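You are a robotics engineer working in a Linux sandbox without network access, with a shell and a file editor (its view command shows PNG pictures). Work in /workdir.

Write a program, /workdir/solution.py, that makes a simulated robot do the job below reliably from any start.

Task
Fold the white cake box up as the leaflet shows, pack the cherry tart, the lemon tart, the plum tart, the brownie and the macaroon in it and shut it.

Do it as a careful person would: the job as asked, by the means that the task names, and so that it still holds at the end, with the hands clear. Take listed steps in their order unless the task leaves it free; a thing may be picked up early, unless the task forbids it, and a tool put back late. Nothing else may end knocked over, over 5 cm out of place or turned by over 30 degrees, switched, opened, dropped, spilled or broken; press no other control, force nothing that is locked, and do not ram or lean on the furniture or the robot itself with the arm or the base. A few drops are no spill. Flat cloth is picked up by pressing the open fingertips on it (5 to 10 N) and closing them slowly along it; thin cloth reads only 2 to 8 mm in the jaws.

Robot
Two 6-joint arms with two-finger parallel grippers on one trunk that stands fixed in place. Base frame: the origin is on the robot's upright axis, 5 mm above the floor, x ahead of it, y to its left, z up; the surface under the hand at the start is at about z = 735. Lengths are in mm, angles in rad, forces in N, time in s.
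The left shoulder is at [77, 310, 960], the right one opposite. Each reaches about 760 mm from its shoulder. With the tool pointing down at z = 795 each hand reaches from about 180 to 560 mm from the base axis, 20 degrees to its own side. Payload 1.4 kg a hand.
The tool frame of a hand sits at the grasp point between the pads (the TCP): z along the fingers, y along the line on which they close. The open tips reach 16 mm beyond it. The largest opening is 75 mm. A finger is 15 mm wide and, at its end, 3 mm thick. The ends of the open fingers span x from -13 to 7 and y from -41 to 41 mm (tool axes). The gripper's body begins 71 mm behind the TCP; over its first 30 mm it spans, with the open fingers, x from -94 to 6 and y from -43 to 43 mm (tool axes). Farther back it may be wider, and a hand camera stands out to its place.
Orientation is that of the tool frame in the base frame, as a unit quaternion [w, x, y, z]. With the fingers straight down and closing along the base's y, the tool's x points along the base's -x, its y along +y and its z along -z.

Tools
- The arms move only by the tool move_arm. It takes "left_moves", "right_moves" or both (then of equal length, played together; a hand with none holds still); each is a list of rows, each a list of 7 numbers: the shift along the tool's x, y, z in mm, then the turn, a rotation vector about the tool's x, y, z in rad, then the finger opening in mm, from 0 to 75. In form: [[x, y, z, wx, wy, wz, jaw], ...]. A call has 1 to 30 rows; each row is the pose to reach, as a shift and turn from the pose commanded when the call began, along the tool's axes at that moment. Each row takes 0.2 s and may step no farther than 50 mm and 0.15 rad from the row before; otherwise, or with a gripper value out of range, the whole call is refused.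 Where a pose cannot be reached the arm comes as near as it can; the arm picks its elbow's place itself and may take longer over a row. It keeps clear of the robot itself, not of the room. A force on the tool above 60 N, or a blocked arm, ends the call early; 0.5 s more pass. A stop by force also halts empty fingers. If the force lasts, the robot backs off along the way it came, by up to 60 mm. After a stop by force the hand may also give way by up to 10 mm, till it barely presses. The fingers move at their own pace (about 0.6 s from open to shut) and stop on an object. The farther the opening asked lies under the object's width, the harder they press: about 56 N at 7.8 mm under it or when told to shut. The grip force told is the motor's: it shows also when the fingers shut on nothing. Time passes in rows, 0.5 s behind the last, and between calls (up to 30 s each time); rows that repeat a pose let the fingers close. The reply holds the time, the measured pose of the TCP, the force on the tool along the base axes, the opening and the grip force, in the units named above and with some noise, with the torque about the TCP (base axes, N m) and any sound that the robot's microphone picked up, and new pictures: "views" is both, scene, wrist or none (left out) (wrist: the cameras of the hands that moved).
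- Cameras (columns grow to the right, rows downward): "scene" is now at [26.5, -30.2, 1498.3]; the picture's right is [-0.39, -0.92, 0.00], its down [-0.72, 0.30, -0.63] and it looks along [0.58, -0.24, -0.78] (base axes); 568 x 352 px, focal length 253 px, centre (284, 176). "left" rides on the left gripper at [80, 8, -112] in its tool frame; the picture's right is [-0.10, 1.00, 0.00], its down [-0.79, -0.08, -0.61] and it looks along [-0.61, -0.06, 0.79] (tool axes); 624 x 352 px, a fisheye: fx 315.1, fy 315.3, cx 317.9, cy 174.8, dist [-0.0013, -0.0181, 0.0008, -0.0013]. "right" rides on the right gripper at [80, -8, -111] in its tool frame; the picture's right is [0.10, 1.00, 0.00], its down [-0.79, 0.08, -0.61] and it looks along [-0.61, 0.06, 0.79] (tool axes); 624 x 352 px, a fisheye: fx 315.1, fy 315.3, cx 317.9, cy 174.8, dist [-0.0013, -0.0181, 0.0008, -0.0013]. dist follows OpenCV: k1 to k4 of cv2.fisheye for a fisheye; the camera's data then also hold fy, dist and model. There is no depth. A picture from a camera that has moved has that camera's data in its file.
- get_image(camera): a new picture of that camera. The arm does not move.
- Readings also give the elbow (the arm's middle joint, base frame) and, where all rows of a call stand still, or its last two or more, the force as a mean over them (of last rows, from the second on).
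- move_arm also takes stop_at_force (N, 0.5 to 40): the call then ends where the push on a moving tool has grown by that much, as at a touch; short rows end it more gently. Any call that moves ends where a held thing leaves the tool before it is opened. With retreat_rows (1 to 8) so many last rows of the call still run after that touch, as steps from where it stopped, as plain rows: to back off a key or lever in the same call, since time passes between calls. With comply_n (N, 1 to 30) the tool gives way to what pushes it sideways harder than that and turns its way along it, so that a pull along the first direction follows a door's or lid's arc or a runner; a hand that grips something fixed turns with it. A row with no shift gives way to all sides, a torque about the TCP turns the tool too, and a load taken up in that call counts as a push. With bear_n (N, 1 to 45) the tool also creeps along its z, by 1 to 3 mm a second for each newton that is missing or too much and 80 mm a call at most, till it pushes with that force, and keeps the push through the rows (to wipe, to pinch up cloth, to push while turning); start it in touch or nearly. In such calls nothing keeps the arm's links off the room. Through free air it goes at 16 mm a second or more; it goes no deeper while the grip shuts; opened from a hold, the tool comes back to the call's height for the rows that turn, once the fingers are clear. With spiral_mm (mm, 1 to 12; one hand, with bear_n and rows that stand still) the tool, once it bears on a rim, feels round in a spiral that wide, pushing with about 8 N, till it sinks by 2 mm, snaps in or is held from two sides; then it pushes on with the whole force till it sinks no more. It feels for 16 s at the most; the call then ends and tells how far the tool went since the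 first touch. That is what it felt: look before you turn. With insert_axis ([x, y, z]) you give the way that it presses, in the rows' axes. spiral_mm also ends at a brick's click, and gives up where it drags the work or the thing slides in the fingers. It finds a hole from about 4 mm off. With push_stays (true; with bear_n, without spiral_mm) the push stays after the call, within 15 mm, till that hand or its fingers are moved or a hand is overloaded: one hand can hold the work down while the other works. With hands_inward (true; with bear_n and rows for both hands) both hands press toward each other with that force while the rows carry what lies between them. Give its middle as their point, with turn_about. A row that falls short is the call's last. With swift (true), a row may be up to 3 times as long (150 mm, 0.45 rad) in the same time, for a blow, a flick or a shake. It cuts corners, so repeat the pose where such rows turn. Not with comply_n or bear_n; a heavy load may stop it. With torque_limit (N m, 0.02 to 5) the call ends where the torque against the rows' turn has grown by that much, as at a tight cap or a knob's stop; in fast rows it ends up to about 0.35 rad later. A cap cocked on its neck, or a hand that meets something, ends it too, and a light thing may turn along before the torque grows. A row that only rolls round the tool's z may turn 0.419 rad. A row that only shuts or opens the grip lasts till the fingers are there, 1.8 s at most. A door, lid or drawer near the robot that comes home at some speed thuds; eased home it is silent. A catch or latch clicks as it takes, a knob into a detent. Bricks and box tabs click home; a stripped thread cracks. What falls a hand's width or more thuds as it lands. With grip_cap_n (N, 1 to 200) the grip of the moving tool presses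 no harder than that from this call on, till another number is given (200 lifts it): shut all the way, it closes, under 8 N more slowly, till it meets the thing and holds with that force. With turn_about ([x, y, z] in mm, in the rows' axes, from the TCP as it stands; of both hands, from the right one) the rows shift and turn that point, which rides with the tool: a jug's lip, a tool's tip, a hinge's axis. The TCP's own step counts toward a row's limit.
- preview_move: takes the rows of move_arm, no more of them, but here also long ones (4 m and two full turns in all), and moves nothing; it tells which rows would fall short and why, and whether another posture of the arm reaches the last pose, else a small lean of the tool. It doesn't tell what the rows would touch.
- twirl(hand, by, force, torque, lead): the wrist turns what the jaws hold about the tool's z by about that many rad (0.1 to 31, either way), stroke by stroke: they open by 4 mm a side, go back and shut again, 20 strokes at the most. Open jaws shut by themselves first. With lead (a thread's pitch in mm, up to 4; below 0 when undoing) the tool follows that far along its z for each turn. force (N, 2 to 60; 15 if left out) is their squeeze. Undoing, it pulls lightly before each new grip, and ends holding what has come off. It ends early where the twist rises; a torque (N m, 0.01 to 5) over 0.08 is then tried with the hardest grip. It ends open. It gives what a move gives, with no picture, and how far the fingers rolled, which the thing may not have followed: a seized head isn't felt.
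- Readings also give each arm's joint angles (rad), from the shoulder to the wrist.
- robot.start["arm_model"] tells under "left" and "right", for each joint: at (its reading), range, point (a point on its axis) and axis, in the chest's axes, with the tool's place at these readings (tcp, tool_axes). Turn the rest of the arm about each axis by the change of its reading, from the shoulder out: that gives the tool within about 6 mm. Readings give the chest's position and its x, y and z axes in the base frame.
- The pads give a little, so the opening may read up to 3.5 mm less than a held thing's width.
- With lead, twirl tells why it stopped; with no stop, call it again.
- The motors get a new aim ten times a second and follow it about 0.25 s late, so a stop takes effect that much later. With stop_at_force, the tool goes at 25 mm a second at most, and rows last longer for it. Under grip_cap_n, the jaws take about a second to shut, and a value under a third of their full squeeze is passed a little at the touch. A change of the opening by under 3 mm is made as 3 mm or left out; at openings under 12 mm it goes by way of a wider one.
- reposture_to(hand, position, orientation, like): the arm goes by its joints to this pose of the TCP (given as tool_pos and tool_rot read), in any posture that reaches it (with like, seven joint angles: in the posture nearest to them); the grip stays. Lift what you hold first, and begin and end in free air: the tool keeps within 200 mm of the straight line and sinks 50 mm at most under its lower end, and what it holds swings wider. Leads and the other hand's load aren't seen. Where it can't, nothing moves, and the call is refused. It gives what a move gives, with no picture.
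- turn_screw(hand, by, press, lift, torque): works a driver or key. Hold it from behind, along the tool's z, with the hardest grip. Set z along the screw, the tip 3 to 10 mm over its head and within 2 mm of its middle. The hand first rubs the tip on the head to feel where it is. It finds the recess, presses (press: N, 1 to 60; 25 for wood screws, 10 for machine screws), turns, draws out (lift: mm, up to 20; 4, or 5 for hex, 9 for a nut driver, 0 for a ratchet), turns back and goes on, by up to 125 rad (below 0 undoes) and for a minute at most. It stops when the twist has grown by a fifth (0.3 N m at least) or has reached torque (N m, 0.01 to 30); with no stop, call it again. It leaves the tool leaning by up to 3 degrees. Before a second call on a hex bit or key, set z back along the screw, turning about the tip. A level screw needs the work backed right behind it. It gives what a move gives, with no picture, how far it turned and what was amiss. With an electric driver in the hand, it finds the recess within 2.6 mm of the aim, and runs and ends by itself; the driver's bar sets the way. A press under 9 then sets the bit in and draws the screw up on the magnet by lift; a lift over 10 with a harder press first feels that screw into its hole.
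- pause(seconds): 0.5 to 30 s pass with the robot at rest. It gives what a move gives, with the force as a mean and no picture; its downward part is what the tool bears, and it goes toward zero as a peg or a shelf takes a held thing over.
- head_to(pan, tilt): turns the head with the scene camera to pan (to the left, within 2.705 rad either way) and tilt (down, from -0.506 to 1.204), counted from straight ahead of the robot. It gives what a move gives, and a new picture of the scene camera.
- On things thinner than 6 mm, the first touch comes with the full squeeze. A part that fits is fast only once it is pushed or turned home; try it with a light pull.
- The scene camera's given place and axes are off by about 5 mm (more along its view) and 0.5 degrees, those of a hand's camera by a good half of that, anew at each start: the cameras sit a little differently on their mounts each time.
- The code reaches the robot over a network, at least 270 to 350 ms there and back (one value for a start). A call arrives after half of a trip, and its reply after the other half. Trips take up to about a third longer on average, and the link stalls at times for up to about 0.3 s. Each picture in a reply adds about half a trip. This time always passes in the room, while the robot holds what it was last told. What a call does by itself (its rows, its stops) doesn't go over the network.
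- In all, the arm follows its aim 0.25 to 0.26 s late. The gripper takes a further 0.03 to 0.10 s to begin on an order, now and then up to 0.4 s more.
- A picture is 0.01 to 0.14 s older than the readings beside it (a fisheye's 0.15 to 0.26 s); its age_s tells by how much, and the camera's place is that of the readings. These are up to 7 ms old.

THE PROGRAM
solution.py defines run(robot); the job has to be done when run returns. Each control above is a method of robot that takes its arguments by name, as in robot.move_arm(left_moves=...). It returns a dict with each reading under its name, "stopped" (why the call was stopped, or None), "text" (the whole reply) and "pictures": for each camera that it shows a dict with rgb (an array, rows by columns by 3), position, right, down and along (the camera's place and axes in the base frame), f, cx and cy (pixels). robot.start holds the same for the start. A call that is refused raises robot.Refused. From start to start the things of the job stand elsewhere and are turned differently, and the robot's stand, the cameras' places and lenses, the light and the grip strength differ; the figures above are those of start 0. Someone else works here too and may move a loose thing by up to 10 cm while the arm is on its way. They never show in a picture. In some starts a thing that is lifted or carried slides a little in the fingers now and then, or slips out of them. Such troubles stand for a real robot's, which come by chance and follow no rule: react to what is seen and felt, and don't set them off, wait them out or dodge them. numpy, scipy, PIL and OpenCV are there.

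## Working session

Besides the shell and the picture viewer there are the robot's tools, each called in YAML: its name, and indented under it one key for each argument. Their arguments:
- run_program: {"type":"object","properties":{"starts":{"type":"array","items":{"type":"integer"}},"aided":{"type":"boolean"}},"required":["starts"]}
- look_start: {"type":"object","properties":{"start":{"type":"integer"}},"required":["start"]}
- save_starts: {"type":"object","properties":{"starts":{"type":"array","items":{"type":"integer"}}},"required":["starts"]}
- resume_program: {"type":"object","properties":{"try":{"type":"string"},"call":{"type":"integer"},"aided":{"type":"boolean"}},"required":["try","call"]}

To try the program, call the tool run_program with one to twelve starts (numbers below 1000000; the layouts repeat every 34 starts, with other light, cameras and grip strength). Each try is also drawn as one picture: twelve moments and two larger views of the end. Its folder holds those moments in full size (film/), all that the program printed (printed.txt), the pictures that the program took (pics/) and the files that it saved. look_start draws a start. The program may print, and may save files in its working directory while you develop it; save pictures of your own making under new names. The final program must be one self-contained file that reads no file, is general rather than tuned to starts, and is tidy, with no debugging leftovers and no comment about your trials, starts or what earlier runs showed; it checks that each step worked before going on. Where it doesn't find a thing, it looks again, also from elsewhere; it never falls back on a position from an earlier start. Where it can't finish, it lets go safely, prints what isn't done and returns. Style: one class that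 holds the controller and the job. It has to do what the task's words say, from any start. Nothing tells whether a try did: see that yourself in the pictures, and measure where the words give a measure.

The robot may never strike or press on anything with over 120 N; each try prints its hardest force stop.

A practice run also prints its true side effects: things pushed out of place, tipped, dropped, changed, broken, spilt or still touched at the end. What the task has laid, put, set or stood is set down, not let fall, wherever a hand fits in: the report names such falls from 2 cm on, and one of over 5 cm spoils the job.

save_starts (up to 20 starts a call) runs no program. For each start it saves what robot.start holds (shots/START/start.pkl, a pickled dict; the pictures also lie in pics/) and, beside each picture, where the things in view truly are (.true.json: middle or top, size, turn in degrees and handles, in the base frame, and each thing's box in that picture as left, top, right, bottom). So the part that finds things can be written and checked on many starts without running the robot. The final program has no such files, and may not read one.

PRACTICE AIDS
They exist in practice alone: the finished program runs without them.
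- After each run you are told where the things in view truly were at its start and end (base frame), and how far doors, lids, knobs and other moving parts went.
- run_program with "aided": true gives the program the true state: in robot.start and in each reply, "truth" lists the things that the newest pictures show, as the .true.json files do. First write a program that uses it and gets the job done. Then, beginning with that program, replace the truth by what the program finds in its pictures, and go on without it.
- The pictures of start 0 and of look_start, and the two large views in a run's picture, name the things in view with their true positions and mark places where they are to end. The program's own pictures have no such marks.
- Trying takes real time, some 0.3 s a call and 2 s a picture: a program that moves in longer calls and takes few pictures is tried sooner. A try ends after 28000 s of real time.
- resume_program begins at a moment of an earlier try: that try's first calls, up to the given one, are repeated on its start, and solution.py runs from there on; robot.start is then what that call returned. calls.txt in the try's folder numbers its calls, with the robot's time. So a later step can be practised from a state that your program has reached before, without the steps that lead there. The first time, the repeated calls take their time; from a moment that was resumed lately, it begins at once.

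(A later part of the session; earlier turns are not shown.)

```bash
cd /workdir && cat dev/p8_job.py dev/dbg.py dev/exp.py dev/e_l0.py; cat dev/sm.sh dev/nt.sh dev/part.sh
```

```text
    # ------------------------------------------------------------------ the job

    def steps(self):
        def flap(what, name):
            return Step(what, [name], partial(self.flap_stance, name), partial(self.fold_flap, name))

        def ear(what, name):
            return Step(f'fold the {what} ear in', [PANELS[name][0], name], partial(self.ear_stances, name), partial(self.fold_ear, name))

        def side(what, pick):
            return Step(what, ['sideR', 'sideL'], partial(self.side_stance, pick), lambda choice: self.fold_flap(*choice))

        return [side('fold one side up', max), side('fold the other side up', min),
                ear('right back', 'bearR'), ear('left back', 'bearL'), ear('right front', 'fearR'), ear('left front', 'fearL'),
                flap('crease the top of the front wall', 'top'), flap('fold the front wall up', 'front'),
                Step('roll the inner wall over and lock its tabs', ['front', 'inner'], self.roll_stances, self.double_wall),
                flap('fold the right wing in', 'wingR'), flap('fold the left wing in', 'wingL'), flap('fold the flap in', 'flap'),
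                Step('fold the back wall up', ['back'], self.raise_stances, self.raise_back),
                Step('bring the box to where it can be shut', [], self.shut_stances, lambda _: None),
                *(Step(f'pack the {kind}', [], partial(self.pack_stances, kind), partial(self.pack, kind)) for kind in PASTRIES),
                Step('shut the lid', ['back', 'lid', 'flap'], self.shut_stances, self.shut)]

    def let_go(self):
        """Takes both hands off the work and parks them."""
        for hand in sorted(HANDS, key=lambda each: np.linalg.norm(self.goal[each].push[:3])):
            try:
                self.lift_off(hand)
            except (Trouble, self.robot.Refused) as trouble:
                print(f'The {hand} hand could not be parked: {trouble}.')

    def look_again(self, creases):
        """Finds how the box is after a failure, from one hand after the other."""
        for hand in sorted(self.calibrated or ['right'], reverse=self.failures % 2):
            with suppress(Trouble):
                return self.see(self.travel(hand, self.vantage(hand, self.x[:3], 290), 75., hold=2, views='both'), *creases)
            self.park(hand)
        raise Trouble('the box is not seen as it should be')

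    def attempt(self, steps):
        """Does the first of the steps, with further tries if it fails. Tells whether it is done."""
        for self.failures in range(4):
            try:
                if self.failures:
                    self.look_again(steps[0].creases)
                steps[0].do(self.make_room(steps))
                return True
            except (Trouble, self.robot.Refused) as trouble:
                self.failed(steps[0], trouble)
        return False

    def failed(self, step, trouble):
        print(f'A try to {step.what} failed: {trouble}.')
        self.let_go()

    def work(self):
        try:
            self.survey()
        except (Trouble, self.robot.Refused) as trouble:
            print(f'Nothing is done: {trouble}.')
        else:
            steps = self.steps()
            while steps and self.attempt(steps):
                steps.pop(0)
            print(f'Not done: {", ".join(step.what for step in steps)}.' if steps else 'The box is folded, packed and shut.')
        self.let_go()
import pickle, time, sys, copy, traceback
np.set_printoptions(precision=1,suppress=True,linewidth=220)
TN={'right front ear':'fearR','left front ear':'fearL','right back ear':'bearR','left back ear':'bearL','right side':'sideR','left side':'sideL','front wall':'front','wall top':'top','inner wall':'inner','back wall':'back','lid':'lid','lid flap':'flap','right lid wing':'wingR','left lid wing':'wingL'}
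def FAKE(s): return type(s.robot).__name__=='Fake'
def short(c):
    if isinstance(c,Stance): return f'{c.hand[0]}{c.flip:+d}/{c.along:.0f}/{c.pitch}'
    if callable(c): return c.__name__[:5]
    if isinstance(c,(tuple,list)): return '('+' '.join(map(short,c))+')'
    return f'{c:.0f}' if isinstance(c,float) else str(c)
class Dev(CakeBoxPacker):
    def __init__(s,robot):
        s.log=[]; s.truth={}; s.tt={}; s.ncall=0; s.lines=[]; s.left=None
        super().__init__(robot)
        if 'STATE' in globals():
            import base64,zlib; st=pickle.loads(zlib.decompress(base64.b64decode(STATE))); s.__dict__.update(st); s.goal={h:Way(*g) for h,g in s.goal.items()}; s.reading.update(robot.start if not FAKE(s) else {})
        s.rims=s.rim_points(s.clicks>1); s.note(robot.start); s.log.append(('start',robot.start,None))
    def say(s,*a):
        s.lines.append(f'{s.ncall:3d} '+' '.join(map(str,a)))
    def state(s):
        d={k:copy.deepcopy(v) if k not in('table','free','scenery','board') else v for k,v in s.__dict__.items() if k not in('robot','log','rims','skin','hulls','goal','reading','lines')}
        d['goal']={h:tuple(g) for h,g in s.goal.items()}; d['reading']={k:v for k,v in s.reading.items() if k not in('pictures','truth','text')}; return d
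    def note(s,r):
        for t in r.get('truth',[]):
            n=t['name'].replace('white cake box ',''); n=TN.get(n,n); s.truth[n]=t; s.tt[n]=s.ncall
    def call(s,name,**a):
        pre=s.state(); r=super().call(name,**a); s.ncall+=1; s.note(r)
        stack=[f.name for f in traceback.extract_stack()[:-1] if f.name not in('move','call','travel','<lambda>')]
        s.log.append((name,r,dict(pre=pre,n=s.ncall,args=a,tag='/'.join(stack[-3:]))))
        for l in r['text'].split('\n'):
            if ('reach' in l or 'heard' in l) and not r['stopped']: s.say('!!',l[:150],stack[-1])
        if r['stopped']: s.say('!!',r['stopped'][:75],stack[-1])
        return r
    def errors(s):
        b=s.truth.get('white cake box'); out=''
        if s.tt.get('white cake box')==s.ncall:
            e=s.x[:3]+[0,0,1.5]-b['centre']; y=np.degrees(wrapped(s.x[5]-np.radians(b['yaw'])))
            if abs(e).max()>4.5 or abs(y)>1.5 or b['tilt']: out+=f" ERR box{e} {y:.1f} t{b['tilt']}"
        for n in NAMES[1:]:
            if s.tt.get(n)==s.ncall and abs(s.truth[n]['now']-s.angle(n))>(5 if n not in('top','inner') else 8): out+=f" ERR {n} {s.angle(n):.0f}/{s.truth[n]['now']:.0f}"
        return out
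    def see(s,reply,*changed,**kw):
        if FAKE(s):
            if s.angle('inner')>70: s.clicks=2
            if changed==('back','lid'): s.loosen(back=(88,1),lid=(93,1))
            if changed==('lid','flap') and s.angle('lid')>70: s.loosen(flap=(90,1))
            return np.ones((2,len(NAMES)))*30
        s.log[-1][2]['see']=(s.x.copy(),s.P.copy(),changed,dict(s.mount)); was=s.x[PLACE]
        t=super().see(reply,*changed,**kw); d=s.x[PLACE]-was; d[2]=np.degrees(d[2]); e=s.errors(); q=t[0].sum()/t[1].sum()
        if changed or e or q<.72 or abs(d).max()>5: s.say('  see',f'{q:.2f}',*(f'{n}={s.angle(n):.0f}' for n in changed),f'moved {d}' if abs(d).max()>3 else '',e)
        return t
    def bend(s,name,st,*a):
        r=super().bend(name,st,*a); s.say(f"  bend {name} plan {r[0]:.0f} jaw {s.goal[st.hand].jaw:.0f} w {s.reading[st.hand+'_gripper_width']:.0f} g {s.reading[st.hand+'_grasp_force']}"); return r
    def find_fingertips(s,h,p):
        ok=super().find_fingertips(h,p); s.say('  tips',h,ok,s.mount[h]); return ok
    def make_room(s,steps):
        s.left=len(steps); t=time.process_time(); c=super().make_room(steps); s.say(steps[0].what.upper(),short(c),f'room {steps[0].plan()[0]:.0f} cpu {time.process_time()-t:.0f}'); return c
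    def slide(s,target):
        s.say('SLIDE',s.x[PLACE]*[1,1,57.3],'->',target*[1,1,57.3]); super().slide(target)
    def drag(s,step):
        a=s.x[PLACE]; super().drag(step); s.say('DRAG',a*[1,1,57.3],'->',s.x[PLACE]*[1,1,57.3])
    def slide_grip(s,path):
        g,p=super().slide_grip(path); len(path)>2 and s.say('  grip',short(g),len(p),'of',len(path)); return g,p
    def failed(s,step,t):
        s.say('FAIL',str(t)[:110],[f'{f.name}:{f.lineno}' for f in traceback.extract_tb(t.__traceback__)][1:]); s.let_go()
    def note_pastry(s,kind,place):
        super().note_pastry(kind,place); t=s.truth.get(kind)
        if t and s.tt[kind]==s.ncall and not FAKE(s) and s.ncall>8:
            e=place-[*t['centre'][:2],t['foot_top_z'][0],t['yaw']]; e[3]=(e[3]+45)%90-45 if kind=='brownie' else 0
            if abs(e[:3]).max()>18 or traceback.extract_stack()[-2].name=='find_near': s.say('  ',kind,'in' if kind in s.packed else 'at',place[:2].round(),'err',e.round(),'tilt',t['tilt'])
    def find_near(s,hand,reply,kind,place):
        if FAKE(s): return s.note_pastry(kind,place)
        super().find_near(hand,reply,kind,place)
    def find_pastries(s,view):
        if not(FAKE(s) and s.ncall>4): super().find_pastries(view)
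    def survey(s):
        if 'STATE' not in globals(): super().survey()
    def steps(s): return super().steps()[-(s.left or 99):]
    def overlay(s,name,pic,x=None,k=2):
        x=s.x if x is None else x; mask=s.hidden(name,pic)
        im=cv2.resize(pic['rgb'],None,fx=k,fy=k,interpolation=cv2.INTER_CUBIC)
        cs,_=cv2.findContours(cv2.resize(mask.astype(np.uint8),None,fx=k,fy=k),cv2.RETR_LIST,cv2.CHAIN_APPROX_NONE); cv2.drawContours(im,cs,-1,(0,0,255),1)
        idx,P,uv,n,w=s.view_of_rims(name,pic,mask,x)
        if len(idx):
            way,st=s.edges_near(s.whiteness(pic),mask,uv,n,3)
            for p,g in zip(uv,(st>.2)&(abs(way)<1.5)): cv2.circle(im,tuple(int(v) for v in (p+.5)*k),1,(0,255,0) if g else (255,0,0),-1)
        return im
    def save(s):
        open('notes.txt','w').write('\n'.join(s.lines)+'\n')
        if not FAKE(s): s.log.append(('end',{},dict(pre=s.state(),n=s.ncall+1))); pickle.dump(s.log,open('log.pkl','wb'))
def run(robot):
    s=getattr(robot,'Dev',Dev)(robot) if type(robot).__name__=='Fake' else Dev(robot)
    try: exp(s)
    except Exception as e: s.say('EXC',repr(e),[f'{f.name}:{f.lineno}' for f in traceback.extract_tb(e.__traceback__)][2:])
    s.say('END t',round(s.reading['t']),'cpu',round(time.process_time())); s.save(); return s
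WATCH=('front','top','inner','fearR','fearL','sideR','sideL')
def rep(s,h,cr,*names):
    if FAKE(s) or not s.truth: return
    F=inverse(s.crease(cr)); T=F@s.tool(h); r=s.reading; w=r[h+'_gripper_width']; j=w/2+1.2
    s.say(sorted(apply(T,TIP+[[0,j,0],[0,-j,0]])[:,1:].round().astype(int).tolist()),round(np.degrees(np.arctan2(T[1,2],-T[2,2]))),'F',(F[:3,:3]@r[h+'_ft_force']).round(),'w',w,'g',r[h+'_grasp_force'],[round(s.truth[k]['now']) if s.tt.get(k)==s.ncall else '-' for k in names],s.truth['white cake box']['centre'],s.truth['white cake box']['tilt'],tab(s) if 'inner' in names else '')
def tab(s):
    a=np.radians(np.cumsum([s.truth[k]['now'] for k in WATCH[:3]])); L=np.array([41.2,6.8,41.7]); return f'tab {-86.5-L@np.cos(a):.1f}/{1.5+L@np.sin(a):.1f}'
def exp(s): s.work()
def trial(s,name,st,share,cap,P=30,draw=0,tilt=-3,inset=27,wait=5,speed=45,close=11):
    h=st.hand; s.loosen(**{name:(0,.1)}); fr=s.crease(name); F=inverse(fr)
    def at(t,jaw,z=0,P=0,sh=0,f=0):
        w=s.fingertip(fr,st,(-inset-2.5,CARD+z),t,75,(-f,-P),-40)._replace(jaw=jaw)
        return w._replace(push=w.push+np.r_[0,0,0,np.cross(fr[:3,1]*72*sh,-P*UP)])
    def T(): T=F@s.tool(h); return np.degrees(np.arctan2(T[1,2],-T[2,2]))
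    W=inset+s.profile(name)[0]
    r=s.move(**{h:[at(0,75,10),at(tilt,75,5),at(tilt,75,-1)._replace(speed=30),at(tilt,75,0,P,share,draw),at(tilt,75,0,P,share,draw),at(tilt,W-close,0,P,share,draw)]},hold=wait,grip=cap)
    o=f"{T():.1f}M{int((F[:3,:3]@r[h+'_moment']*10).round()[0])}w{r[h+'_gripper_width']:.0f}g{r[h+'_grasp_force']:.0f}"
    r=s.move(**{h:[at(tilt+1,W-close-3,0,P,share/2,draw/2),at(0,W-close-3,0,P),at(4,W-close-6,0,P)]},hold=0,views='wrist',speed=speed)
    o+=f"={s.truth[name]['now']:.0f}" if s.tt[name]==s.ncall else '?'
    o+=f"g{r[h+'_grasp_force']:.0f}" if r[h+'_grasp_force']>2 else ''
    n=len(s.lines); s.see(s.move(**{h:[at(3,75,0,P)]*3+[at(0,75,0,8),at(0,75,3),at(0,75,60)]},hold=2,grip=200,views='wrist')); s.lines=s.lines[:n]
    d=(F@s.crease(name))[1,3]
    return o+(f'd{d:.0f}' if abs(d)>4 else '')
def above(s,name,st):
    s.calibrate(st.hand); s.park(OTHER[st.hand]); s.hover(st.hand,lambda:s.astride(s.crease(name),st,27,0,75,58))
#!/bin/bash
# sm.sh RUN : failures and stops of each start
for d in /workdir/runs/$1_start*; do echo "== ${d##*/}: slides $(grep -c 'SLIDE\|DRAG' $d/notes.txt)"; grep -E 'FAIL|EXC|END|!!' $d/notes.txt | grep -v 'held thing left' | sed 's/  */ /g' | cut -c1-${W:-170} | head -${N:-12}; cat $d/printed.txt | tail -1 | cut -c1-100; done
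#!/bin/bash
# compact notes: nt.sh RUN_START [from] [to]
r=${1%_*}; n=${1#*_}
sed -E 's/ ?ERR top [0-9\/]+ ERR inner [0-9\/]+//; s/ ?ERR box\[[^]]*\] -?[0-9.]+ t0//; s/  +/ /g; s/\[ /[/g' /workdir/runs/${r}_start$n/notes.txt | grep -vE '^ ?[0-9]+ see 0\.(7[2-9]|[89][0-9]) *$' | awk -v a=${2:-0} -v b=${3:-9999} '$1>=a && $1<=b' | cut -c1-${W:-170}
#!/bin/bash
# part.sh RUN_START CALL 'from step' 'to step'
cd /workdir; (cat dev/e_part.py; echo "FROM,TO='$3','$4'") > /tmp/e_part.py; dev/mk.sh /tmp/e_part.py runs/${1%_*}_start${1#*_} $2
```

```bash
cd /workdir && tail -n +19 dev/e_x.py; cat runs/104*/notes.txt | cut -c1-200; ls runs | tail -12; cat dev/e_part.py; cat dev/fl.py
```

```text
    st=Stance('right',1,25,0); above(s,'wingR',st)
    for share in (.45,.75):
        s.say(st.pitch,share,*[trial(s,'wingR',st,share,cap,P,inset=35) for cap,P in ((8,24),(16,24),(16,30))])
    steps=CakeBoxPacker.steps(s)
    for i in (9,10,11): steps[i].do(s.make_room(steps[i:]))
158   see 0.74   ERR box[-3.9 -7.1 -1.7] -0.7 t0
167 0 0.45 -0.7M-4w64g5=1 -1.1M-2w63g14=15g11 -0.4M-3w63g12=0d6
176 0 0.75 -1.4M-1w67g6=0 -1.7M0w61g14=14g11 -1.0M-2w61g14=0d4
176 FOLD THE RIGHT WING IN r+1/0/0 room 37 cpu 0
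177   see 0.77   ERR box[-3.9 -7.7 -1.7] -0.9 t0
179   bend wingR plan 75 jaw 39 w 40 g 0.1
180   see 0.74 wingR=-0 moved [-3.4  1.5 -0.1]  ERR box[-4.2 -7.1 -1.8] -1.0 t0
182   bend wingR plan 75 jaw 39 w 36 g 0.1
183   see 0.74 wingR=-0 moved [-3.7  0.1 -0.3]  ERR box[-3.9 -7.  -1.8] -1.3 t0
185   bend wingR plan 75 jaw 39 w 40 g 0.0
186   see 0.77 wingR=-0 moved [-4.4  0.3 -0.4]  ERR box[-4.3 -7.8 -1.9] -0.7 t0
188   bend wingR plan 75 jaw 39 w 38 g 0.0
189   see 0.76 wingR=1 moved [-3.6  0.5 -0.2]  ERR box[-4.  -7.3 -2. ] -0.9 t0
189 EXC Trouble('a flap springs back too far') ['fold_flap:1165']
189 END t 810 cpu 7
098_start31
099_start19
100_start19
100_start23
100_start27
100_start29
100_start30
100_start31
101_start27
102_start31
103_start29
104_start29
def exp(s):
    steps=CakeBoxPacker.steps(s); names=[t.what for t in steps]
    a=[i for i,n in enumerate(names) if FROM in n][0]; b=[i for i,n in enumerate(names) if TO in n][0]
    for i in range(a,b+1):
        try: steps[i].do(s.make_room(steps[i:]))
        except Trouble as t: s.failed(steps[i],t); break
"""fl.py RUN: flap steps, compact"""
import sys,glob,re
for d in sorted(glob.glob('/workdir/runs/'+sys.argv[1].replace('_','_start')+'*')):
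    print(d[-3:]); out=''
    for l in open(d+'/notes.txt'):
        m=re.match(r' *(\d+) [A-Z]{3,} .*?(\S+) room',l)
        if m or 'END' in l:
            if '>' in out: print(out[:230])
            out=m and f' {m[1]} {m[2]}'; name=None
        m=re.search(r'catch t(\S+) P(\d+) w(\d+) g(\d+)',l)
        if m: out+=f' ({m[1]} P{m[2]} w{m[3]} g{m[4]})'.replace(' P24','')
        m=re.search(r'bend (\w+) plan',l)
        if m:
            if not name: out=m[1]+out
            name=m[1]
        m=out and name and re.search('see.* '+name+r'=(-?\d+)',l)
        if m: out+='>'+m[1]
```

```bash
cd /workdir && python3 dev/fl.py 090 | cut -c1-150 | grep -E '^t|^[0-9]|wing|flap|side' | head -70; ls dev/old
```

```text
t19
sideR 8 r+1/0/0) (-3.9 w66 g5)>25>41>77
sideL 21 r-1/50/22) (-3.0 w69 g4)>6 (-3.9 P30 w68 g6)>27>32>75>78
top 86 r+1/0/0 (-4.8 w68 g4)>12>19>26>32>42>66
wingR 156 r-1/-25/0 (-3.0 w67 g7)>16>40>94
wingL 168 r+1/0/0 (-3.0 w62 g5)>29>87
flap 177 r-1/0/0 (-5.7 w67 g6)>37>61
t23
sideR 7 r+1/25/22) (-3.0 w70 g6)>-1 (-3.0 P30 w70 g10)>-0 (-3.9 P34 w70 g8)>0>2
sideR 27 r+1/-25/22) (-3.0 w67 g5)>22>37>78>78
sideL 47 r-1/0/0) (-3.0 w65 g5)>0 (-3.0 P30 w70 g6)>9>30>76>82
top 108 r+1/0/0 (-4.8 w73 g8)>14>23>29>88
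t29
sideR 8 r-1/0/0) (-3.9 w63 g23)>-0 (-3.9 P30 w64 g6)>-0 (-3.9 P30 w66 g5)>-0>1
sideR 32 r+1/-25/0) (-3.9 w66 g8)>3 (-3.9 P30 w65 g7)>25>45>77>81
sideL 53 r-1/50/12) (-3.0 w65 g8)>4 (-3.0 P30 w67 g6)>6 (-3.0 P36 w68 g7)>31>78
top 118 r+1/0/0 (-4.8 w65 g6)>11>17>26>39>70
wingR 155 r+1/25/0 (-3.0 w67 g5)>-0 (-3.0 P30 w69 g4)>-0 (-3.0 P32 w69 g4)>-0>-0
wingR 175 r+1/25/0 (-3.0 w67 g10)>1 (-3.0 P30 w67 g4)>0 (-3.0 P30 w68 g5)>1>-0
wingR 196 r-1/25/22 (-3.0 w65 g11)>1 (-3.0 P30 w67 g4)>1 (-3.0 P30 w66 g7)>1>-1
wingR 220 r+1/0/22 (-3.0 w67 g7)>1 (-3.9 P30 w63 g7)>-0 (-3.9 P32 w66 g6)>0
t31
sideL 7 l+1/0/22) (-3.9 w66 g4)>1 (-4.8 P30 w63 g16)>1 (-5.7 P36 w70 g5)>1>-1
sideL 31 l+1/-50/12) (-3.9 w63 g9)>4 (-3.9 P30 w68 g5)>5 (-5.7 P36 w63 g13)>26
sideL 58 l+1/-25/22)>47>78
sideR 73 r+1/25/12) (-3.9 w65 g8)>1 (-3.9 P30 w67 g5)>25>48>81
top 130 r+1/0/12 (-3.9 w67 g4)>1 (-4.8 P30 w68 g11)>13>21>28>36>70
wingR 176 r-1/-25/22 (-3.9 w67 g7)>1 (-3.0 P30 w71 g9)>1 (-4.8 P36 w66 g21)>2>-0
wingR 210 r+1/25/12 (-3.9 w68 g10)>-1 (-4.8 P30 w69 g5)>-0 (-4.8 P36 w72 g4)>2>2
wingR 234 r+1/25/12 (-3.9 w69 g6)>2 (-4.8 P30 w68 g11)>47>89
wingL 252 r-1/0/0 (-3.0 w67 g4)>7 (-3.9 P30 w68 g5)>4 (-3.9 P36 w69 g5)>5 (-3.9 P36 w68 g6)>5 (-4.8 P36 w69 g4)>5 (-3.9 P36 w66 g8)>7 (-3.9 P36 w70 g5
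wingL 297 r-1/25/12 (-3.9 w69 g6)>3 (-3.9 P30 w67 g7)>3 (-3.9 P36 w72 g5)>0
wingL 320 r-1/0/22 (-3.0 w66 g6)>0 (-4.8 P30 w70 g5)>2 (-4.8 P36 w70 g8)>2>1
wingL 344 r-1/25/22 (-3.0 w72 g5)>3 (-3.9 P30 w69 g8)>3 (-3.9 P36 w68 g6)
dbg.py
p0_head.py
p1_arm.py
p2_see.py
p3_fold.py
```

```bash
cd /workdir && cat dev/tips.py | head -30; cat > /tmp/a.py <<'E'
import sys,pickle; sys.path.insert(0,'/workdir/dev')
from lib import *
L=pickle.load(open('/workdir/runs/104_start29/log.pkl','rb'))
class R: start=L[0][1]
s=CakeBoxPacker(R)
np.set_printoptions(precision=2)
for i,(n,r,e) in enumerate(L[1:-1],1):
    if e['n'] in (159,162,165,168,171,174):
        st=L[i+1][2]['pre']; s.__dict__.update(st); s.goal={h:Way(*g) for h,g in s.goal.items()}
        F=inverse(s.crease('wingR')); h='right'; T=F@s.tool(h); w=r[h+'_gripper_width']; j=w/2+1.2
        d=s.aim[h]-s.joints(h); J=s.forward(h,s.joints(h))[1]; W=np.linalg.solve(J.T,d*STIFFNESS)
        print(e['n'],apply(T,TIP+[[0,j,0],[0,-j,0]]).round(1).tolist(),'rot',np.degrees(rotvec(T[:3,:3]@np.diag([-1,1,-1]))).round(1),'F',(F[:3,:3]@r[h+'_ft_force']).round(),'M',F[:3,:3]@r[h+'_moment'],'\n    spring',(F[:3,:3]@W[:3]).round(),F[:3,:3]@W[3:]/1000,d,s.tool(h)[:3,3].round(),round(s.off_trunk(h,s.goal[h])))
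E
python3 /tmp/a.py
```

```text
"""tips.py RUN hand crease from to: fingertips (out, up, along) from a crease after each call"""
import sys; sys.path.insert(0,'/workdir/dev')
from ov import *
run,h,cr,a,b=sys.argv[1:6]; L=load(runs(run.replace('_','_start'))[0])
for n in range(int(a),int(b)+1):
    s,r,e=at(L,n)
    if h+'_moves' not in e['args'] and not r.get('truth'): continue
    F=S.inverse(s.crease(cr)); T=F@s.tool(h); G=F@s.goal[h].pose; w=r[h+'_gripper_width']; j=w/2+1.2; g=s.goal[h].jaw/2+1.2
    f=lambda T,j: sorted(S.apply(T,S.TIP+[[0,j,0],[0,-j,0]])[:,1:].round().astype(int).tolist())
    tl=lambda T: round(np.degrees(np.arctan2(T[1,2],-T[2,2])))
    print(n,e['tag'].split('/')[-1],f(T,j),tl(T),'goal',f(G,g),tl(G),'F',(F[:3,:3]@r[h+'_ft_force']).round(),'w',w,'g',r[h+'_grasp_force'],{k:round(s.truth[k]['now']) for k in sys.argv[6:] if s.tt.get(k)==n} or '')
159 [[25.9, 46.6, -3.9], [26.0, -19.9, -3.1]] rot [-0.7 -0.3  0.1] F [ 0.  1. 25.] M [-0.4   0.06  0.04] 
    spring [  0.   1. -22.] [ 0.01 -0.02 -0.01] [-0.    0.1   0.06  0.06 -0.11  0.01] [ 347. -386.  752.] 74
162 [[25.9, 44.6, -3.2], [25.7, -21.2, -1.9]] rot [-1.1 -0.2 -0.2] F [ 0. -1. 26.] M [-0.23  0.15  0.11] 
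    spring [ -0.   1. -22.] [-0.03 -0.03  0.  ] [-0.    0.1   0.06  0.06 -0.11  0.01] [ 345. -387.  753.] 71
165 [[26.2, 48.0, -5.5], [26.3, -17.5, -5.0]] rot [-0.4 -0.3  0.1] F [-1. -3. 28.] M [-0.27  0.18 -0.01] 
    spring [  0.   2. -25.] [ 0.07 -0.13 -0.01] [-0.    0.11  0.07  0.08 -0.13  0.01] [ 338. -386.  751.] 54
168 [[26.5, 45.0, -2.7], [26.2, -24.5, -1.0]] rot [-1.4 -0.3 -0.2] F [ 0.  0. 26.] M [-0.15  0.11  0.04] 
    spring [  0.  -1. -22.] [-0.07 -0.   -0.04] [-0.    0.09  0.05  0.   -0.1   0.01] [ 337. -386.  754.] 79
171 [[26.1, 41.2, -2.6], [25.8, -22.2, -0.7]] rot [-1.7 -0.3 -0.2] F [ 1. -0. 26.] M [-0.    0.07  0.01] 
    spring [  1.  -1. -23.] [ 0.02  0.11 -0.04] [ 0.    0.09  0.05  0.01 -0.11  0.  ] [ 335. -386.  754.] 76
174 [[26.7, 44.9, -5.3], [26.3, -18.5, -4.2]] rot [-1.  -0.4 -0.4] F [-1. -0. 29.] M [-0.17  0.14  0.04] 
    spring [ -0.   0. -25.] [-0.13 -0.25  0.  ] [-0.    0.09  0.05  0.01 -0.13  0.01] [ 328. -384.  751.] 64
```

```bash
cd /workdir && cat dev/p2_see.py
```

```text
    # ------------------------------------------------------------------ the box's model

    def box(self, x=None):
        return nudged(np.eye(4), np.r_[(self.x if x is None else x)[:5], 0]) @ pose(
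            rotation(UP * (self.x if x is None else x)[5]))

    def angle(self, name):
        return self.x[CREASE[name]]

    def panel_poses(self, x=None):
        """Each panel's pose in the box frame."""
        x = self.x if x is None else x
        poses = {'floor': np.eye(4)}
        for name in NAMES[1:]:
            parent, point, away, _ = PANELS[name]
            point = np.array([*point, CARD / 2])
            R = rotation(np.array([away[1], -away[0], 0]) * np.radians(x[CREASE[name]]))
            poses[name] = poses[parent] @ pose(R, point - R @ point)
        return poses

    @staticmethod
    def carried(name):
        """Indices of a panel and of all that hang on it."""
        return [NAMES.index(name)] + [i for other in NAMES if PANELS[other][0] == name
                                      for i in CakeBoxPacker.carried(other)]

    @staticmethod
    def rim_points(locked=False):
        """Points round each panel: its index, u, v, the outward normal and the panel beyond (-1 at a cut edge).

        Once the front wall is locked, its inner wall and the slots no longer stand out.
        """
        rows = []
        for index, name in enumerate(NAMES):
            for outline in [PANELS[name][3]] * (name != 'inner' or not locked) + SLOTS * (name == 'floor' and not locked):
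                outline = np.array(outline, float)
                for a, b in zip(outline, np.roll(outline, -1, 0)):
                    count = int(np.linalg.norm(b - a) / 4 + .1)
                    normal = unit([b[1] - a[1], a[0] - b[0]])
                    points = a + np.outer((np.arange(count) + .5) / max(count, 1), b - a)
                    beyond = np.full(count, -1)
                    for i, other in enumerate(NAMES):
                        beyond[inside(PANELS[other][3], points + .5 * normal) & (i != index)] = i
                    rows += [(index, *point, *normal, i) for point, i in zip(points, beyond)]
        return np.array(rows)

    def visible_rims(self, eye, x):
        """The cut edges and outlining creases that an eye sees, in the box frame: panel index, point, normal, tangent."""
        poses = np.array(list(self.panel_poses(x).values()))
        eyes = np.array([apply(inverse(M), eye) for M in poses])
        over = eyes[:, 2] > CARD / 2
        index, beyond = self.rims[:, [0, 5]].astype(int).T
        rims = self.rims[(beyond < 0) | (eyes[index, 2] < -5) & over[beyond]]
        index = rims[:, 0].astype(int)
        flat = np.c_[rims[:, 1:3], CARD * over[index]]
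        sight = unit(eyes[index] - flat)
        facing = (sight[:, :2] * rims[:, 3:5]).sum(1) > 0
        points = np.einsum('nij,nj->ni', poses[index, :3, :3], flat) + poses[index, :3, 3]
        normals = np.einsum('nij,nj->ni', poses[index, :3, :3], np.c_[rims[:, 3:5], facing * (.5 - over[index]) * 2])
        seen = facing | (np.abs(sight[:, 2]) > .08)
        for i, name in enumerate(NAMES):
            local = apply(inverse(poses[i]), points)
            t = (eyes[i, 2] - CARD / 2) / (eyes[i, 2] - local[:, 2] + 1e-9)
            behind = np.flatnonzero((t > 0) & (t < .997) & (index != i) & seen)
            hits = eyes[i] + t[behind, None] * (local[behind] - eyes[i])
            seen[behind[inside(PANELS[name][3], hits)]] = False
        return index[seen], points[seen], normals[seen], np.cross(poses[index, :3, 2], normals)[seen]

    # ------------------------------------------------------------------ seeing

    def camera(self, name, picture, x=None):
        """A camera's true pose."""
        x = self.x if x is None else x
        axes = np.transpose([picture['right'], picture['down'], picture['along']])
        told = pose(Rotation.from_matrix(axes).as_matrix(), picture['position'])
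        if name == 'scene':
            return nudged(told, x[SLACK[name]])
        return self.tool(name, x) @ pose(p=self.mount[name]) @ inverse(self.read_tool(name)) @ told

    @staticmethod
    def hand_parts(jaw):
        """Convex parts of a hand, in its tool frame."""
        return [(FINGER + [0, jaw / 2, 0]) * [1, s, 1] for s in (1, -1)] + BODY

    def hidden(self, name, picture):
        """The pixels that the robot itself covers."""
        mask = np.zeros(picture['rgb'].shape[:2], np.uint8)
        to_camera = inverse(self.camera(name, picture))
        for hand in HANDS:
            parts = self.hand_parts(self.reading[hand + '_gripper_width'])
            parts = [apply(self.tool(hand), part) for part in (parts[:3] if hand == name else parts)]
            if hand != name:
                points = self.forward(hand, self.joints(hand))[2]
                ball = corners((-36, -36, -36), (36, 36, 36))
                parts += [np.vstack([a + ball, b + ball]) for a, b in zip(points[:-1], points[1:])]
            for part in parts:
                part = apply(to_camera, part)
                share = np.linspace(0, 1, 4)[:, None, None, None]
                part = (part[:, None] * share + part[None] * (1 - share)).reshape(-1, 3)
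                part = part[part[:, 2] > 20]
                if len(part) > 2:
                    pixels = np.clip(project(picture, part), -3000, 3000).astype(np.int32)
                    cv2.fillConvexPoly(mask, cv2.convexHull(pixels), 1)
        grow = 5 if name == 'scene' else 11
        return cv2.dilate(mask, np.ones((grow, grow), np.uint8)).astype(np.float32)

    @staticmethod
    def whiteness(picture):
        rgb = picture['rgb'].astype(np.float32)
        return np.log(cv2.GaussianBlur((rgb.min(2) + rgb.mean(2)) / 2, (0, 0), .7) + 60)

    def view_of_rims(self, name, picture, mask, x):
        """The rim points in a picture: panel index, base-frame point, pixel, outward pixel normal, weight."""
        camera, box = self.camera(name, picture, x), self.box(x)
        index, points, normals, tangents = self.visible_rims(apply(inverse(box), camera[:3, 3]), x)
        to_camera = inverse(camera) @ box
        local = apply(to_camera, points)
        pixels = project(picture, local)
        along = project(picture, apply(to_camera, points + tangents)) - pixels
        across = unit(np.c_[along[:, 1], -along[:, 0]])
        across *= np.sign(((project(picture, apply(to_camera, points + normals)) - pixels) * across).sum(1))[:, None]
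        keep = np.all((pixels > 3) & (pixels < np.array(mask.shape[::-1]) - 4), 1) & (unit(local)[:, 2] > .5)
        keep[keep] = mask[pixels[keep, 1].astype(int), pixels[keep, 0].astype(int)] == 0
        weight = np.minimum(1, np.linalg.norm(along, axis=1) * 4 / 3)
        return index[keep], apply(box, points[keep]), pixels[keep], across[keep], weight[keep]

    @staticmethod
    def edges_near(white, mask, pixels, across, reach):
        """For each pixel the way to the nearest good drop from card to background, and its strength."""
        steps = np.arange(-reach - 2, reach + 3.)
        line = pixels[:, None] + steps[None, :, None] * across[:, None]
        aside = 1.5 * np.c_[-across[:, 1], across[:, 0]][:, None]
        profile = (sample(white, line) + sample(white, line + aside) + sample(white, line - aside)) / 3
        drop = (profile[:, :-2] - profile[:, 2:]) * (sample(mask, line)[:, 1:-1] == 0)
        peak = (drop[:, 1:-1] >= drop[:, :-2]) & (drop[:, 1:-1] > drop[:, 2:])
        merit = peak * np.minimum(drop[:, 1:-1], .2) * (1 - .5 * (steps[2:-2] / reach) ** 2)
        best, row = merit.argmax(1), np.arange(len(pixels))
        a, b, c = drop[row, best], drop[row, best + 1], drop[row, best + 2]
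        way = steps[2:-2][best] + np.clip(.5 * (a - c) / (a - 2 * b + c - 1e-9), -.5, .5)
        return way, np.clip((b - .04) / .08, 0, 1) * (merit.max(1) > 0)

    def edge_jacobian(self, name, picture, x, index, points, pixels, across):
        """How far each rim pixel moves along its normal for each part of the state."""
        camera, box = self.camera(name, picture, x), self.box(x)
        to_camera = inverse(camera)
        slope = np.stack([((project(picture, apply(to_camera, points + .1 * e)) - pixels) * across).sum(1) * 10
                          for e in np.eye(3)], 1)
        J = np.zeros((len(points), len(x)))
        J[:, BOX] = np.c_[slope, np.cross(points - box[:3, 3], slope)]
        centre = camera[:3, 3] if name == 'scene' else self.tool(name, x)[:3, 3]
        J[:, SLACK[name]] = -np.c_[slope, np.cross(points - centre, slope)]
        if name != 'scene':
            J[:, OFFSETS[name]] = J[:, SLACK[name]] @ self.forward(name, self.joints(name))[1]
        for crease, M in list(self.panel_poses(x).items())[1:]:
            _, point, away, _ = PANELS[crease]
            axis, point = (box @ M)[:3, :3] @ [away[1], -away[0], 0], apply(box @ M, [*point, CARD / 2])
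            swing = (np.cross(axis, points - point) * slope).sum(1) * np.pi / 180
            J[:, CREASE[crease]] = swing * np.isin(index, self.carried(crease))
        return J

    def fit(self, views, x, reaches, skip=()):
        """Fits the state to the card's edges in the views, starting from x and leaving out the panels to skip.

        Returns the state, its covariance, and for each panel the weight of its rim that was found and in view.
        """
        prior = np.linalg.inv(self.P)
        tally = np.zeros((2, len(NAMES)))
        for reach in reaches:
            parts = []
            for name, picture, white, mask in views:
                index, points, pixels, across, weight = self.view_of_rims(name, picture, mask, x)
                if len(index):
                    near = max(2, reach // 3) if name == 'scene' else reach
                    way, strength = self.edges_near(white, mask, pixels, across, near)
                    J = self.edge_jacobian(name, picture, x, index, points, pixels, across)
                    parts.append((J, way, strength, weight * ~np.isin(index, skip), index, np.full(len(way), near)))
            if not parts:
                return self.x, self.P, tally
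            J, way, strength, weight, index, near = (np.concatenate(part) for part in zip(*parts))
            step = np.zeros(len(x))
            for share in (1, 1 / 2, 1 / 3, 1 / 4, 1 / 4):
                w = strength * weight / (1 + ((way - J @ step) / (share * near + .3)) ** 2) ** 2 / np.maximum(2, near / 2) ** 2
                information = J.T @ (J * w[:, None]) + prior
                step = np.linalg.solve(information, J.T @ (w * way) - prior @ (x - self.x))
            x = x + step
        found = (strength > .2) & (np.abs(way - J @ step) < 1.5)
        tally = np.array([np.bincount(index, weight * found, len(NAMES)), np.bincount(index, weight, len(NAMES))])
        return x, np.linalg.inv(information), tally

    def views(self, pictures):
        return [(name, picture, self.whiteness(picture), self.hidden(name, picture))
                for name, picture in pictures.items()]

    def loosen(self, shift=0., turn=0., **creases):
        """Tells the filter that the box may have slid, or that creases are near new angles: name=(angle, spread)."""
        self.P[PLACE, PLACE] += np.array([shift, shift, np.radians(turn)]) ** 2
        for name, (angle, spread) in creases.items():
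            i = CREASE[name]
            self.P[i] = self.P[:, i] = 0
            self.x[i], self.P[i, i] = angle, spread ** 2

    def scan(self, views, x, name, highest):
        """The angle of a crease at which the edges of what it carries show best."""
        def merit(angle):
            trial, total = x.copy(), -((angle - x[CREASE[name]]) / 40) ** 2
            trial[CREASE[name]] = angle
            for camera, picture, white, mask in views:
                index, _, pixels, across, weight = self.view_of_rims(camera, picture, mask, trial)
                own = np.isin(index, self.carried(name))
                if own.any():
                    way, strength = self.edges_near(white, mask, pixels[own], across[own], 4)
                    total += weight[own] @ (strength * np.exp(-way ** 2 / (1.5 if camera == 'scene' else 6)) - .3)
            return total

        return max(np.arange(0., highest, 2), key=merit)

    def settle(self, views, x, changed, highest, **guess):
        """The fit after a scan of the changed creases, which starts from guessed angles for some of them."""
        x = x.copy()
        x[[CREASE[name] for name in guess]] = list(guess.values())
        for name in changed:
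            x[CREASE[name]] = self.scan(views, x, name, highest)
            self.loosen(**{name: (x[CREASE[name]], 8 if guess else 4)})
        return self.fit(views, x, (10, 8, 6, 4, 3) if guess else (6, 4, 3))

    @staticmethod
    def sound(tally, share=.45):
        """Whether enough of the edges that should show were found."""
        return tally[0].sum() > max(25, share * tally[1].sum())

    def see(self, reply, *changed, highest=111.):
        """Updates the filter from a reply's pictures, after the named creases have changed to angles up to the highest."""
        views = self.views(reply['pictures'])
        skip = [index for name in changed for index in self.carried(name)]
        self.loosen(4, 2)
        for name in NAMES[1:]:
            self.P[CREASE[name], CREASE[name]] += 2. * (self.angle(name) > FLAT)
        starts, unknown = [self.x], set(HANDS) & set(reply['pictures']) - self.calibrated
        for hand in unknown:
            wrist = np.eye(len(self.x))[OFFSETS[hand]][3:5]
            starts += [self.x + polar(size, angle) @ wrist for size in (.08, .16) for angle in range(0, 360, 45)]
        x, _, tally = max((self.fit(views, start, (24, 16, 10, 6, 4), skip) for start in starts), key=lambda fit: fit[2].sum(1) @ [1, -.5])
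        scene = [view for view in views if view[0] == 'scene']
        if scene and tally[0].sum() < .75 * tally[1].sum():
            self.loosen(50, 20)
            for start in self.likely_states(scene[0], self.x[5] + np.radians(np.arange(-45, 46, 3)))[:2]:
                start = self.fit(scene, start, (12, 6), skip)[0]
                other, _, count = self.fit(views, start, (12, 8, 6, 4), skip)
                if count.sum(1) @ [1, -.5] > tally.sum(1) @ [1, -.5]:
                    x, tally = other, count
        guesses = [{}] + [{name: angle} for name in changed[1:] for angle in GUESSES.get(name, ())]
        fits = (self.settle(views, x, changed, highest, **guess) for guess in guesses)
        x, P, tally = max(fits, key=lambda fit: fit[2].sum(1) @ [1, -.4])
        if not self.sound(tally, .65 if unknown else .45):
            raise Trouble('the box does not look as it should')
        self.x, self.P = x, P
        return tally

    @staticmethod
    def apex_near(picture, pixel, reach):
        """The end of the dark finger that points up towards this pixel, and its contrast."""
        left, top = np.round(pixel).astype(int) - reach
        grey = cv2.resize(picture['rgb'][top:top + 2 * reach + 8, left:left + 2 * reach + 1].astype(np.float32).mean(2), None,
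                          fx=4, fy=4, interpolation=cv2.INTER_CUBIC)
        dark, light = np.percentile(grey[-12:], 8), np.percentile(grey[:4 * reach], 25)
        count, labels = cv2.connectedComponents((grey < (dark + light) / 2).astype(np.uint8))
        rows, columns = np.nonzero(labels == np.bincount(labels[-1], labels[-1] > 0, count).argmax())
        end = [columns[rows <= rows.min() + 8].mean() + .5, rows.min()]
        return np.array([left, top]) + np.array(end) / 4 - .5, (light - dark) * (rows.min() > 0)

    def find_fingertips(self, hand, picture):
        """Learns where the camera sits against the fingertips, from a picture of them over the white card."""
        self.mount[hand] = np.zeros(3)
        to_camera = inverse(self.camera(hand, picture)) @ self.tool(hand)
        tips = np.array([[6.5, s * (self.reading[hand + '_gripper_width'] / 2 + 1.9), 16] for s in (1, -1)])
        pixels = project(picture, apply(to_camera, tips))
        seen, contrast = zip(*(self.apex_near(picture, self.apex_near(picture, pixel, 28)[0], 12) for pixel in pixels))
        J = np.stack([(project(picture, apply(to_camera, tips - e)) - pixels).ravel() for e in np.eye(3)], 1)
        off = (seen - pixels).ravel()
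        mount = np.linalg.solve(J.T @ J + .04 * np.eye(3), J.T @ off)
        good = min(contrast) > 40 and np.abs(J @ mount - off).max() < 1.8 and np.abs(mount).max() < 15
        self.mount[hand] = mount * good
        return good
```

```bash
cd /workdir && cat dev/ov.py
```

```text
"""ov.py cols scale run:cam:call ... : pictures with the filter's overlay (state after the call's look); cam in capitals: no overlay"""
import sys; sys.path.insert(0,'/workdir/dev')
from logs import *
import solution as S
class R: pass
def at(L,n,after=True):
    rb=R(); rb.start=L[0][1]; st=S.__dict__.pop('STATE',None); s=S.Dev(rb); by={e['n']:(r,e) for _,r,e in L if e}
    s.__dict__.update(copy.deepcopy(by[n+1][1]['pre'])); s.goal={h:S.Way(*g) for h,g in s.goal.items()}; r,e=by[n]
    if not after: s.x,s.P,_,s.mount=copy.deepcopy(e['see'])
    s.log=[('',r,{})]
    return s,r,e
if __name__=='__main__':
    ims=[];lab=[];C={}; k=float(sys.argv[2])
    for a in sys.argv[3:]:
        run,c,ns=a.split(':'); run=runs(run.replace('_','_start'))[0]; L=C.setdefault(run,None) or load(run); C[run]=L
        for n in map(int,ns.split(',')):
            s,r,e=at(L,n)
            for cc,p in r['pictures'].items():
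                if cc[0] in c.lower():
                    im=s.overlay(cc,p) if cc[0] in c else cv2.resize(p['rgb'],None,fx=2,fy=2,interpolation=cv2.INTER_CUBIC)
                    if cc=='scene':
                        u,v=(2*S.project(p,S.apply(S.inverse(s.camera(cc,p)),S.apply(s.box(),[0,30,0])))).astype(int); u=np.clip(u,240,896); v=np.clip(v,135,569); im=im[v-135:v+135,u-240:u+240]
                    ims.append(cv2.resize(im,(int(624*k),int(352*k)),interpolation=cv2.INTER_AREA)); lab.append(f'{run[9:]} {cc[0]}{n}')
    sheet(ims,int(sys.argv[1]),'/tmp/a.png',1,lab)
```

```bash
cd /workdir && cat > dev/truetip.py <<'E'
"""truetip.py RUN name: true tips (from the wrist picture) against read ones, at calls that end pressing with a picture"""
import sys; sys.path.insert(0,'/workdir/dev')
from ov import *
L=load(runs(sys.argv[1].replace('_','_start'))[0])
for _,r,e in L[1:-1]:
    if not r.get('pictures'): continue
    s,r,e=at(L,e['n'])
    for h in S.HANDS:
        if h in r['pictures'] and s.goal[h].push[2]<-10:
            tip=S.apply(s.goal[h].pose,S.TIP)
            cr=min(('sideR','sideL','wingR','wingL','flap','top'),key=lambda n:np.linalg.norm(S.apply(S.inverse(s.crease(n)),tip)*[.3,1,1]))
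            j=r[h+'_gripper_width']/2+1.2
            def f(T=None,j=j):
                T=S.inverse(s.crease(cr))@(s.tool(h) if T is None else T); return f"{sorted(S.apply(T,S.TIP+[[0,j,0],[0,-j,0]])[:,1:].round().astype(int).tolist())} {np.degrees(np.arctan2(T[1,2],-T[2,2])):.1f}".replace(', ',',')
            a=f(); g=f(s.goal[h].pose); sl=S.SLACK[h]; s.P[sl,sl]+=np.diag([15,15,15,.05,.05,.05])**2
            out=S.unit((tip-S.SHOULDER[h])*[1,1,0])@s.crease(cr)[:3,1]
            v=s.views({h:r['pictures'][h]}); x,P,t=s.fit(v,s.x,(40,30,24,16,10,6,4,3),s.carried(cr)); s.x=x
            print(e['n'],cr,f'out{out:.1f} P{-s.goal[h].push[2]:.0f}','goal',g.split(',')[0][2:],'read',a,'seen',f(),f'q{t[0].sum()/t[1].sum():.2f}',round(s.truth[cr]['now']))
E
python3 dev/truetip.py 104_29; python3 dev/truetip.py 103_29 | head -12;  python3 dev/truetip.py 102_31 | head -12
```

```text
160 wingR out-1.0 P24 goal -27 read [[-19,-3],[39,3]] 5.9 seen [[-32,5],[27,10]] 4.8 q0.77 1
163 wingR out-1.0 P24 goal -30 read [[-19,-4],[46,3]] 6.4 seen [[-33,4],[32,10]] 4.6 q0.68 15
166 wingR out-1.0 P30 goal -25 read [[-16,-5],[38,1]] 6.2 seen [[-31,3],[24,8]] 4.5 q0.68 0
169 wingR out-1.0 P24 goal -27 read [[-20,-3],[39,3]] 5.7 seen [[-30,3],[28,8]] 4.1 q0.65 0
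172 wingR out-1.0 P24 goal -29 read [[-17,-4],[45,3]] 6.5 seen [[-31,4],[32,9]] 4.5 q0.70 14
175 wingR out-1.0 P30 goal -28 read [[-15,-5],[45,2]] 6.8 seen [[-30,4],[30,9]] 5.0 q0.71 0
26 sideL out1.0 P30 goal -16 read [[-26,-9],[27,-7]] 2.7 seen [[-24,4],[29,8]] 4.3 q0.79 0
29 sideL out1.0 P30 goal -23 read [[-28,-10],[39,-6]] 3.5 seen [[-27,4],[40,9]] 4.3 q0.78 12
32 sideL out1.0 P30 goal -22 read [[-27,-10],[38,-6]] 3.5 seen [[-25,4],[40,10]] 5.0 q0.78 12
35 sideL out1.0 P30 goal -22 read [[-27,-10],[37,-7]] 3.2 seen [[-24,4],[40,9]] 4.0 q0.77 11
38 sideL out1.0 P30 goal -23 read [[-28,-10],[38,-6]] 3.0 seen [[-26,4],[40,9]] 3.9 q0.78 11
41 sideL out1.0 P30 goal -22 read [[-28,-10],[38,-6]] 3.4 seen [[-25,4],[40,9]] 4.9 q0.79 11
44 sideL out1.0 P30 goal -23 read [[-29,-10],[37,-7]] 2.5 seen [[-26,4],[40,8]] 3.2 q0.75 10
10 sideL out0.7 P30 goal -17 read [[-32,-9],[23,-7]] 1.9 seen [[-25,2],[30,4]] 2.0 q0.94 0
13 sideL out0.7 P30 goal -24 read [[-32,-9],[37,-6]] 2.6 seen [[-28,4],[41,7]] 2.7 q0.94 10
16 sideL out0.7 P30 goal -20 read [[-25,-10],[36,-6]] 3.2 seen [[-20,2],[41,6]] 3.3 q0.94 10
19 sideL out0.7 P30 goal -23 read [[-30,-10],[38,-7]] 2.7 seen [[-26,2],[41,6]] 3.2 q0.93 10
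22 sideL out0.7 P30 goal -24 read [[-31,-9],[39,-6]] 2.8 seen [[-28,3],[41,6]] 2.9 q0.93 10
25 sideL out0.7 P30 goal -19 read [[-22,-10],[38,-6]] 3.9 seen [[-19,2],[41,7]] 4.5 q0.93 11
28 sideL out0.7 P30 goal -22 read [[-26,-10],[39,-6]] 3.5 seen [[-23,2],[41,7]] 4.2 q0.94 11
31 sideL out0.7 P30 goal -22 read [[-26,-10],[38,-6]] 3.7 seen [[-23,2],[41,6]] 3.5 q0.94 11
34 sideL out0.7 P30 goal -19 read [[-22,-11],[38,-7]] 3.5 seen [[-18,2],[41,6]] 4.1 q0.96 10
37 sideL out0.7 P30 goal -25 read [[-34,-11],[36,-8]] 1.8 seen [[-29,3],[42,6]] 2.2 q0.97 8
40 sideL out0.7 P30 goal -26 read [[-36,-11],[36,-9]] 1.4 seen [[-31,2],[41,4]] 1.5 q0.94 8
43 sideL out0.7 P30 goal -25 read [[-35,-11],[35,-9]] 1.8 seen [[-30,2],[41,6]] 2.5 q0.92 9
```

```bash
cd /workdir && cat dev/e_l0.py > dev/e_x.py && cat >> dev/e_x.py <<'E'
def exp(s):
    st=Stance('right',1,25,0); above(s,'wingR',st)
    for P in (16,20,24,30):
        s.say(P,*[trial(s,'wingR',st,share,cap,P,inset=35) for share,cap in ((.5,12),(.5,22),(.9,12),(.9,22))])
E
dev/mk.sh dev/e_x.py runs/090_start29 155
```

```text
(no output)
```

resume_program:
  try: "090_start29"
  call: 155
  aided: true

```text
start 29: the program ran to its end; ended at 844 s after 51 calls; force stops 0; side effects: none; picture: runs/105_start29/film.png
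truly, at the start (base frame, mm): white cake box middle [478.0, -219.0, 743.0], turned 169.0 degrees; cherry tart middle [523.0, 82.0, 765.0], turned -128.0 degrees; white cake box inside top [478.0, -220.0, 745.0], turned 169.0 degrees; lemon tart middle [573.0, 145.0, 765.0], turned -91.0 degrees; plum tart middle [623.0, 207.0, 765.0], turned -54.0 degrees; brownie middle [604.0, 63.0, 766.0], turned -120.0 degrees; macaroon middle [660.0, 134.0, 766.0], turned -128.0 degrees; white cake box right front ear middle [383.0, -90.0, 743.0], turned to 0.0 degrees (shut 90.0, open 0.0); white cake box right side middle [363.0, -197.0, 743.0], turned to 0.0 degrees (shut 90.0, open 0.0); white cake box right back ear middle [344.0, -302.0, 743.0], turned to 0.0 degrees (shut 90.0, open 0.0); white cake box front wall middle [498.0, -113.0, 743.0], turned to -0.0 degrees (shut 90.0, open 0.0); white cake box wall top middle [502.0, -90.0, 743.0], turned to -0.0 degrees (shut 90.0, open 0.0); white cake box inner wall middle [507.0, -67.0, 743.0], turned to 0.0 degrees (shut 90.0, open 0.0); white cake box back wall middle [458.0, -324.0, 743.0], turned to -0.0 degrees (shut 90.0, open 0.0); white cake box right lid wing middle [333.0, -407.0, 743.0], turned to 0.0 degrees (shut 90.0, open 0.0); white cake box left front ear middle [613.0, -133.0, 743.0], turned to 0.0 degrees (shut 90.0, open 0.0)
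truly, at the end (base frame, mm): white cake box middle [441.0, -216.0, 743.0], turned 166.0 degrees; cherry tart middle [523.0, 82.0, 765.0], turned -128.0 degrees; white cake box inside top [441.0, -218.0, 745.0], turned 166.0 degrees; lemon tart middle [573.0, 145.0, 765.0], turned -91.0 degrees; plum tart middle [623.0, 207.0, 765.0], turned -54.0 degrees; brownie middle [604.0, 63.0, 766.0], turned -120.0 degrees; macaroon middle [660.0, 134.0, 766.0], turned -128.0 degrees; white cake box right lid wing middle [286.0, -397.0, 743.0], turned to 0.2 degrees (shut 90.0, open 0.0); white cake box right back ear middle [350.0, -281.0, 764.0], turned to 87.6 degrees (shut 90.0, open 0.0); white cake box lid middle [392.0, -420.0, 743.0], turned to 0.1 degrees (shut 90.0, open 0.0); white cake box back wall middle [416.0, -321.0, 743.0], turned to -0.1 degrees (shut 90.0, open 0.0); white cake box lid flap middle [368.0, -514.0, 743.0], turned to 0.1 degrees (shut 90.0, open 0.0); white cake box right side middle [347.0, -193.0, 764.0], turned to 88.4 degrees (shut 90.0, open 0.0); white cake box left back ear middle [493.0, -316.0, 764.0], turned to 87.1 degrees (shut 90.0, open 0.0); white cake box left lid wing middle [495.0, -448.0, 743.0], turned to 0.0 degrees (shut 90.0, open 0.0); white cake box left side middle [536.0, -240.0, 764.0], turned to 88.4 degrees (shut 90.0, open 0.0)
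truly, parts that move: white cake box right front ear turns from 90 (shut) to 0 (open) degrees: 0 at the start, 0 to 89.5 on the way, 89.5 at the end; white cake box right side turns from 90 (shut) to 0 (open) degrees: 0 at the start, 0 to 88.5 on the way, 88.4 at the end; white cake box right back ear turns from 90 (shut) to 0 (open) degrees: 0 at the start, 0 to 87.6 on the way, 87.6 at the end; white cake box front wall turns from 90 (shut) to 0 (open) degrees: -0 at the start, -0 to 89.3 on the way, 89.3 at the end; white cake box wall top turns from 90 (shut) to 0 (open) degrees: -0 at the start, -0 to 80.8 on the way, 80.8 at the end; white cake box inner wall turns from 90 (shut) to 0 (open) degrees: 0 at the start, 0 to 98.1 on the way, 98.1 at the end; white cake box back wall turns from 90 (shut) to 0 (open) degrees: -0 at the start, -0.1 to -0 on the way, -0.1 at the end; white cake box right lid wing turns from 90 (shut) to 0 (open) degrees: 0 at the start, 0 to 14.8 on the way, 0.2 at the end
```

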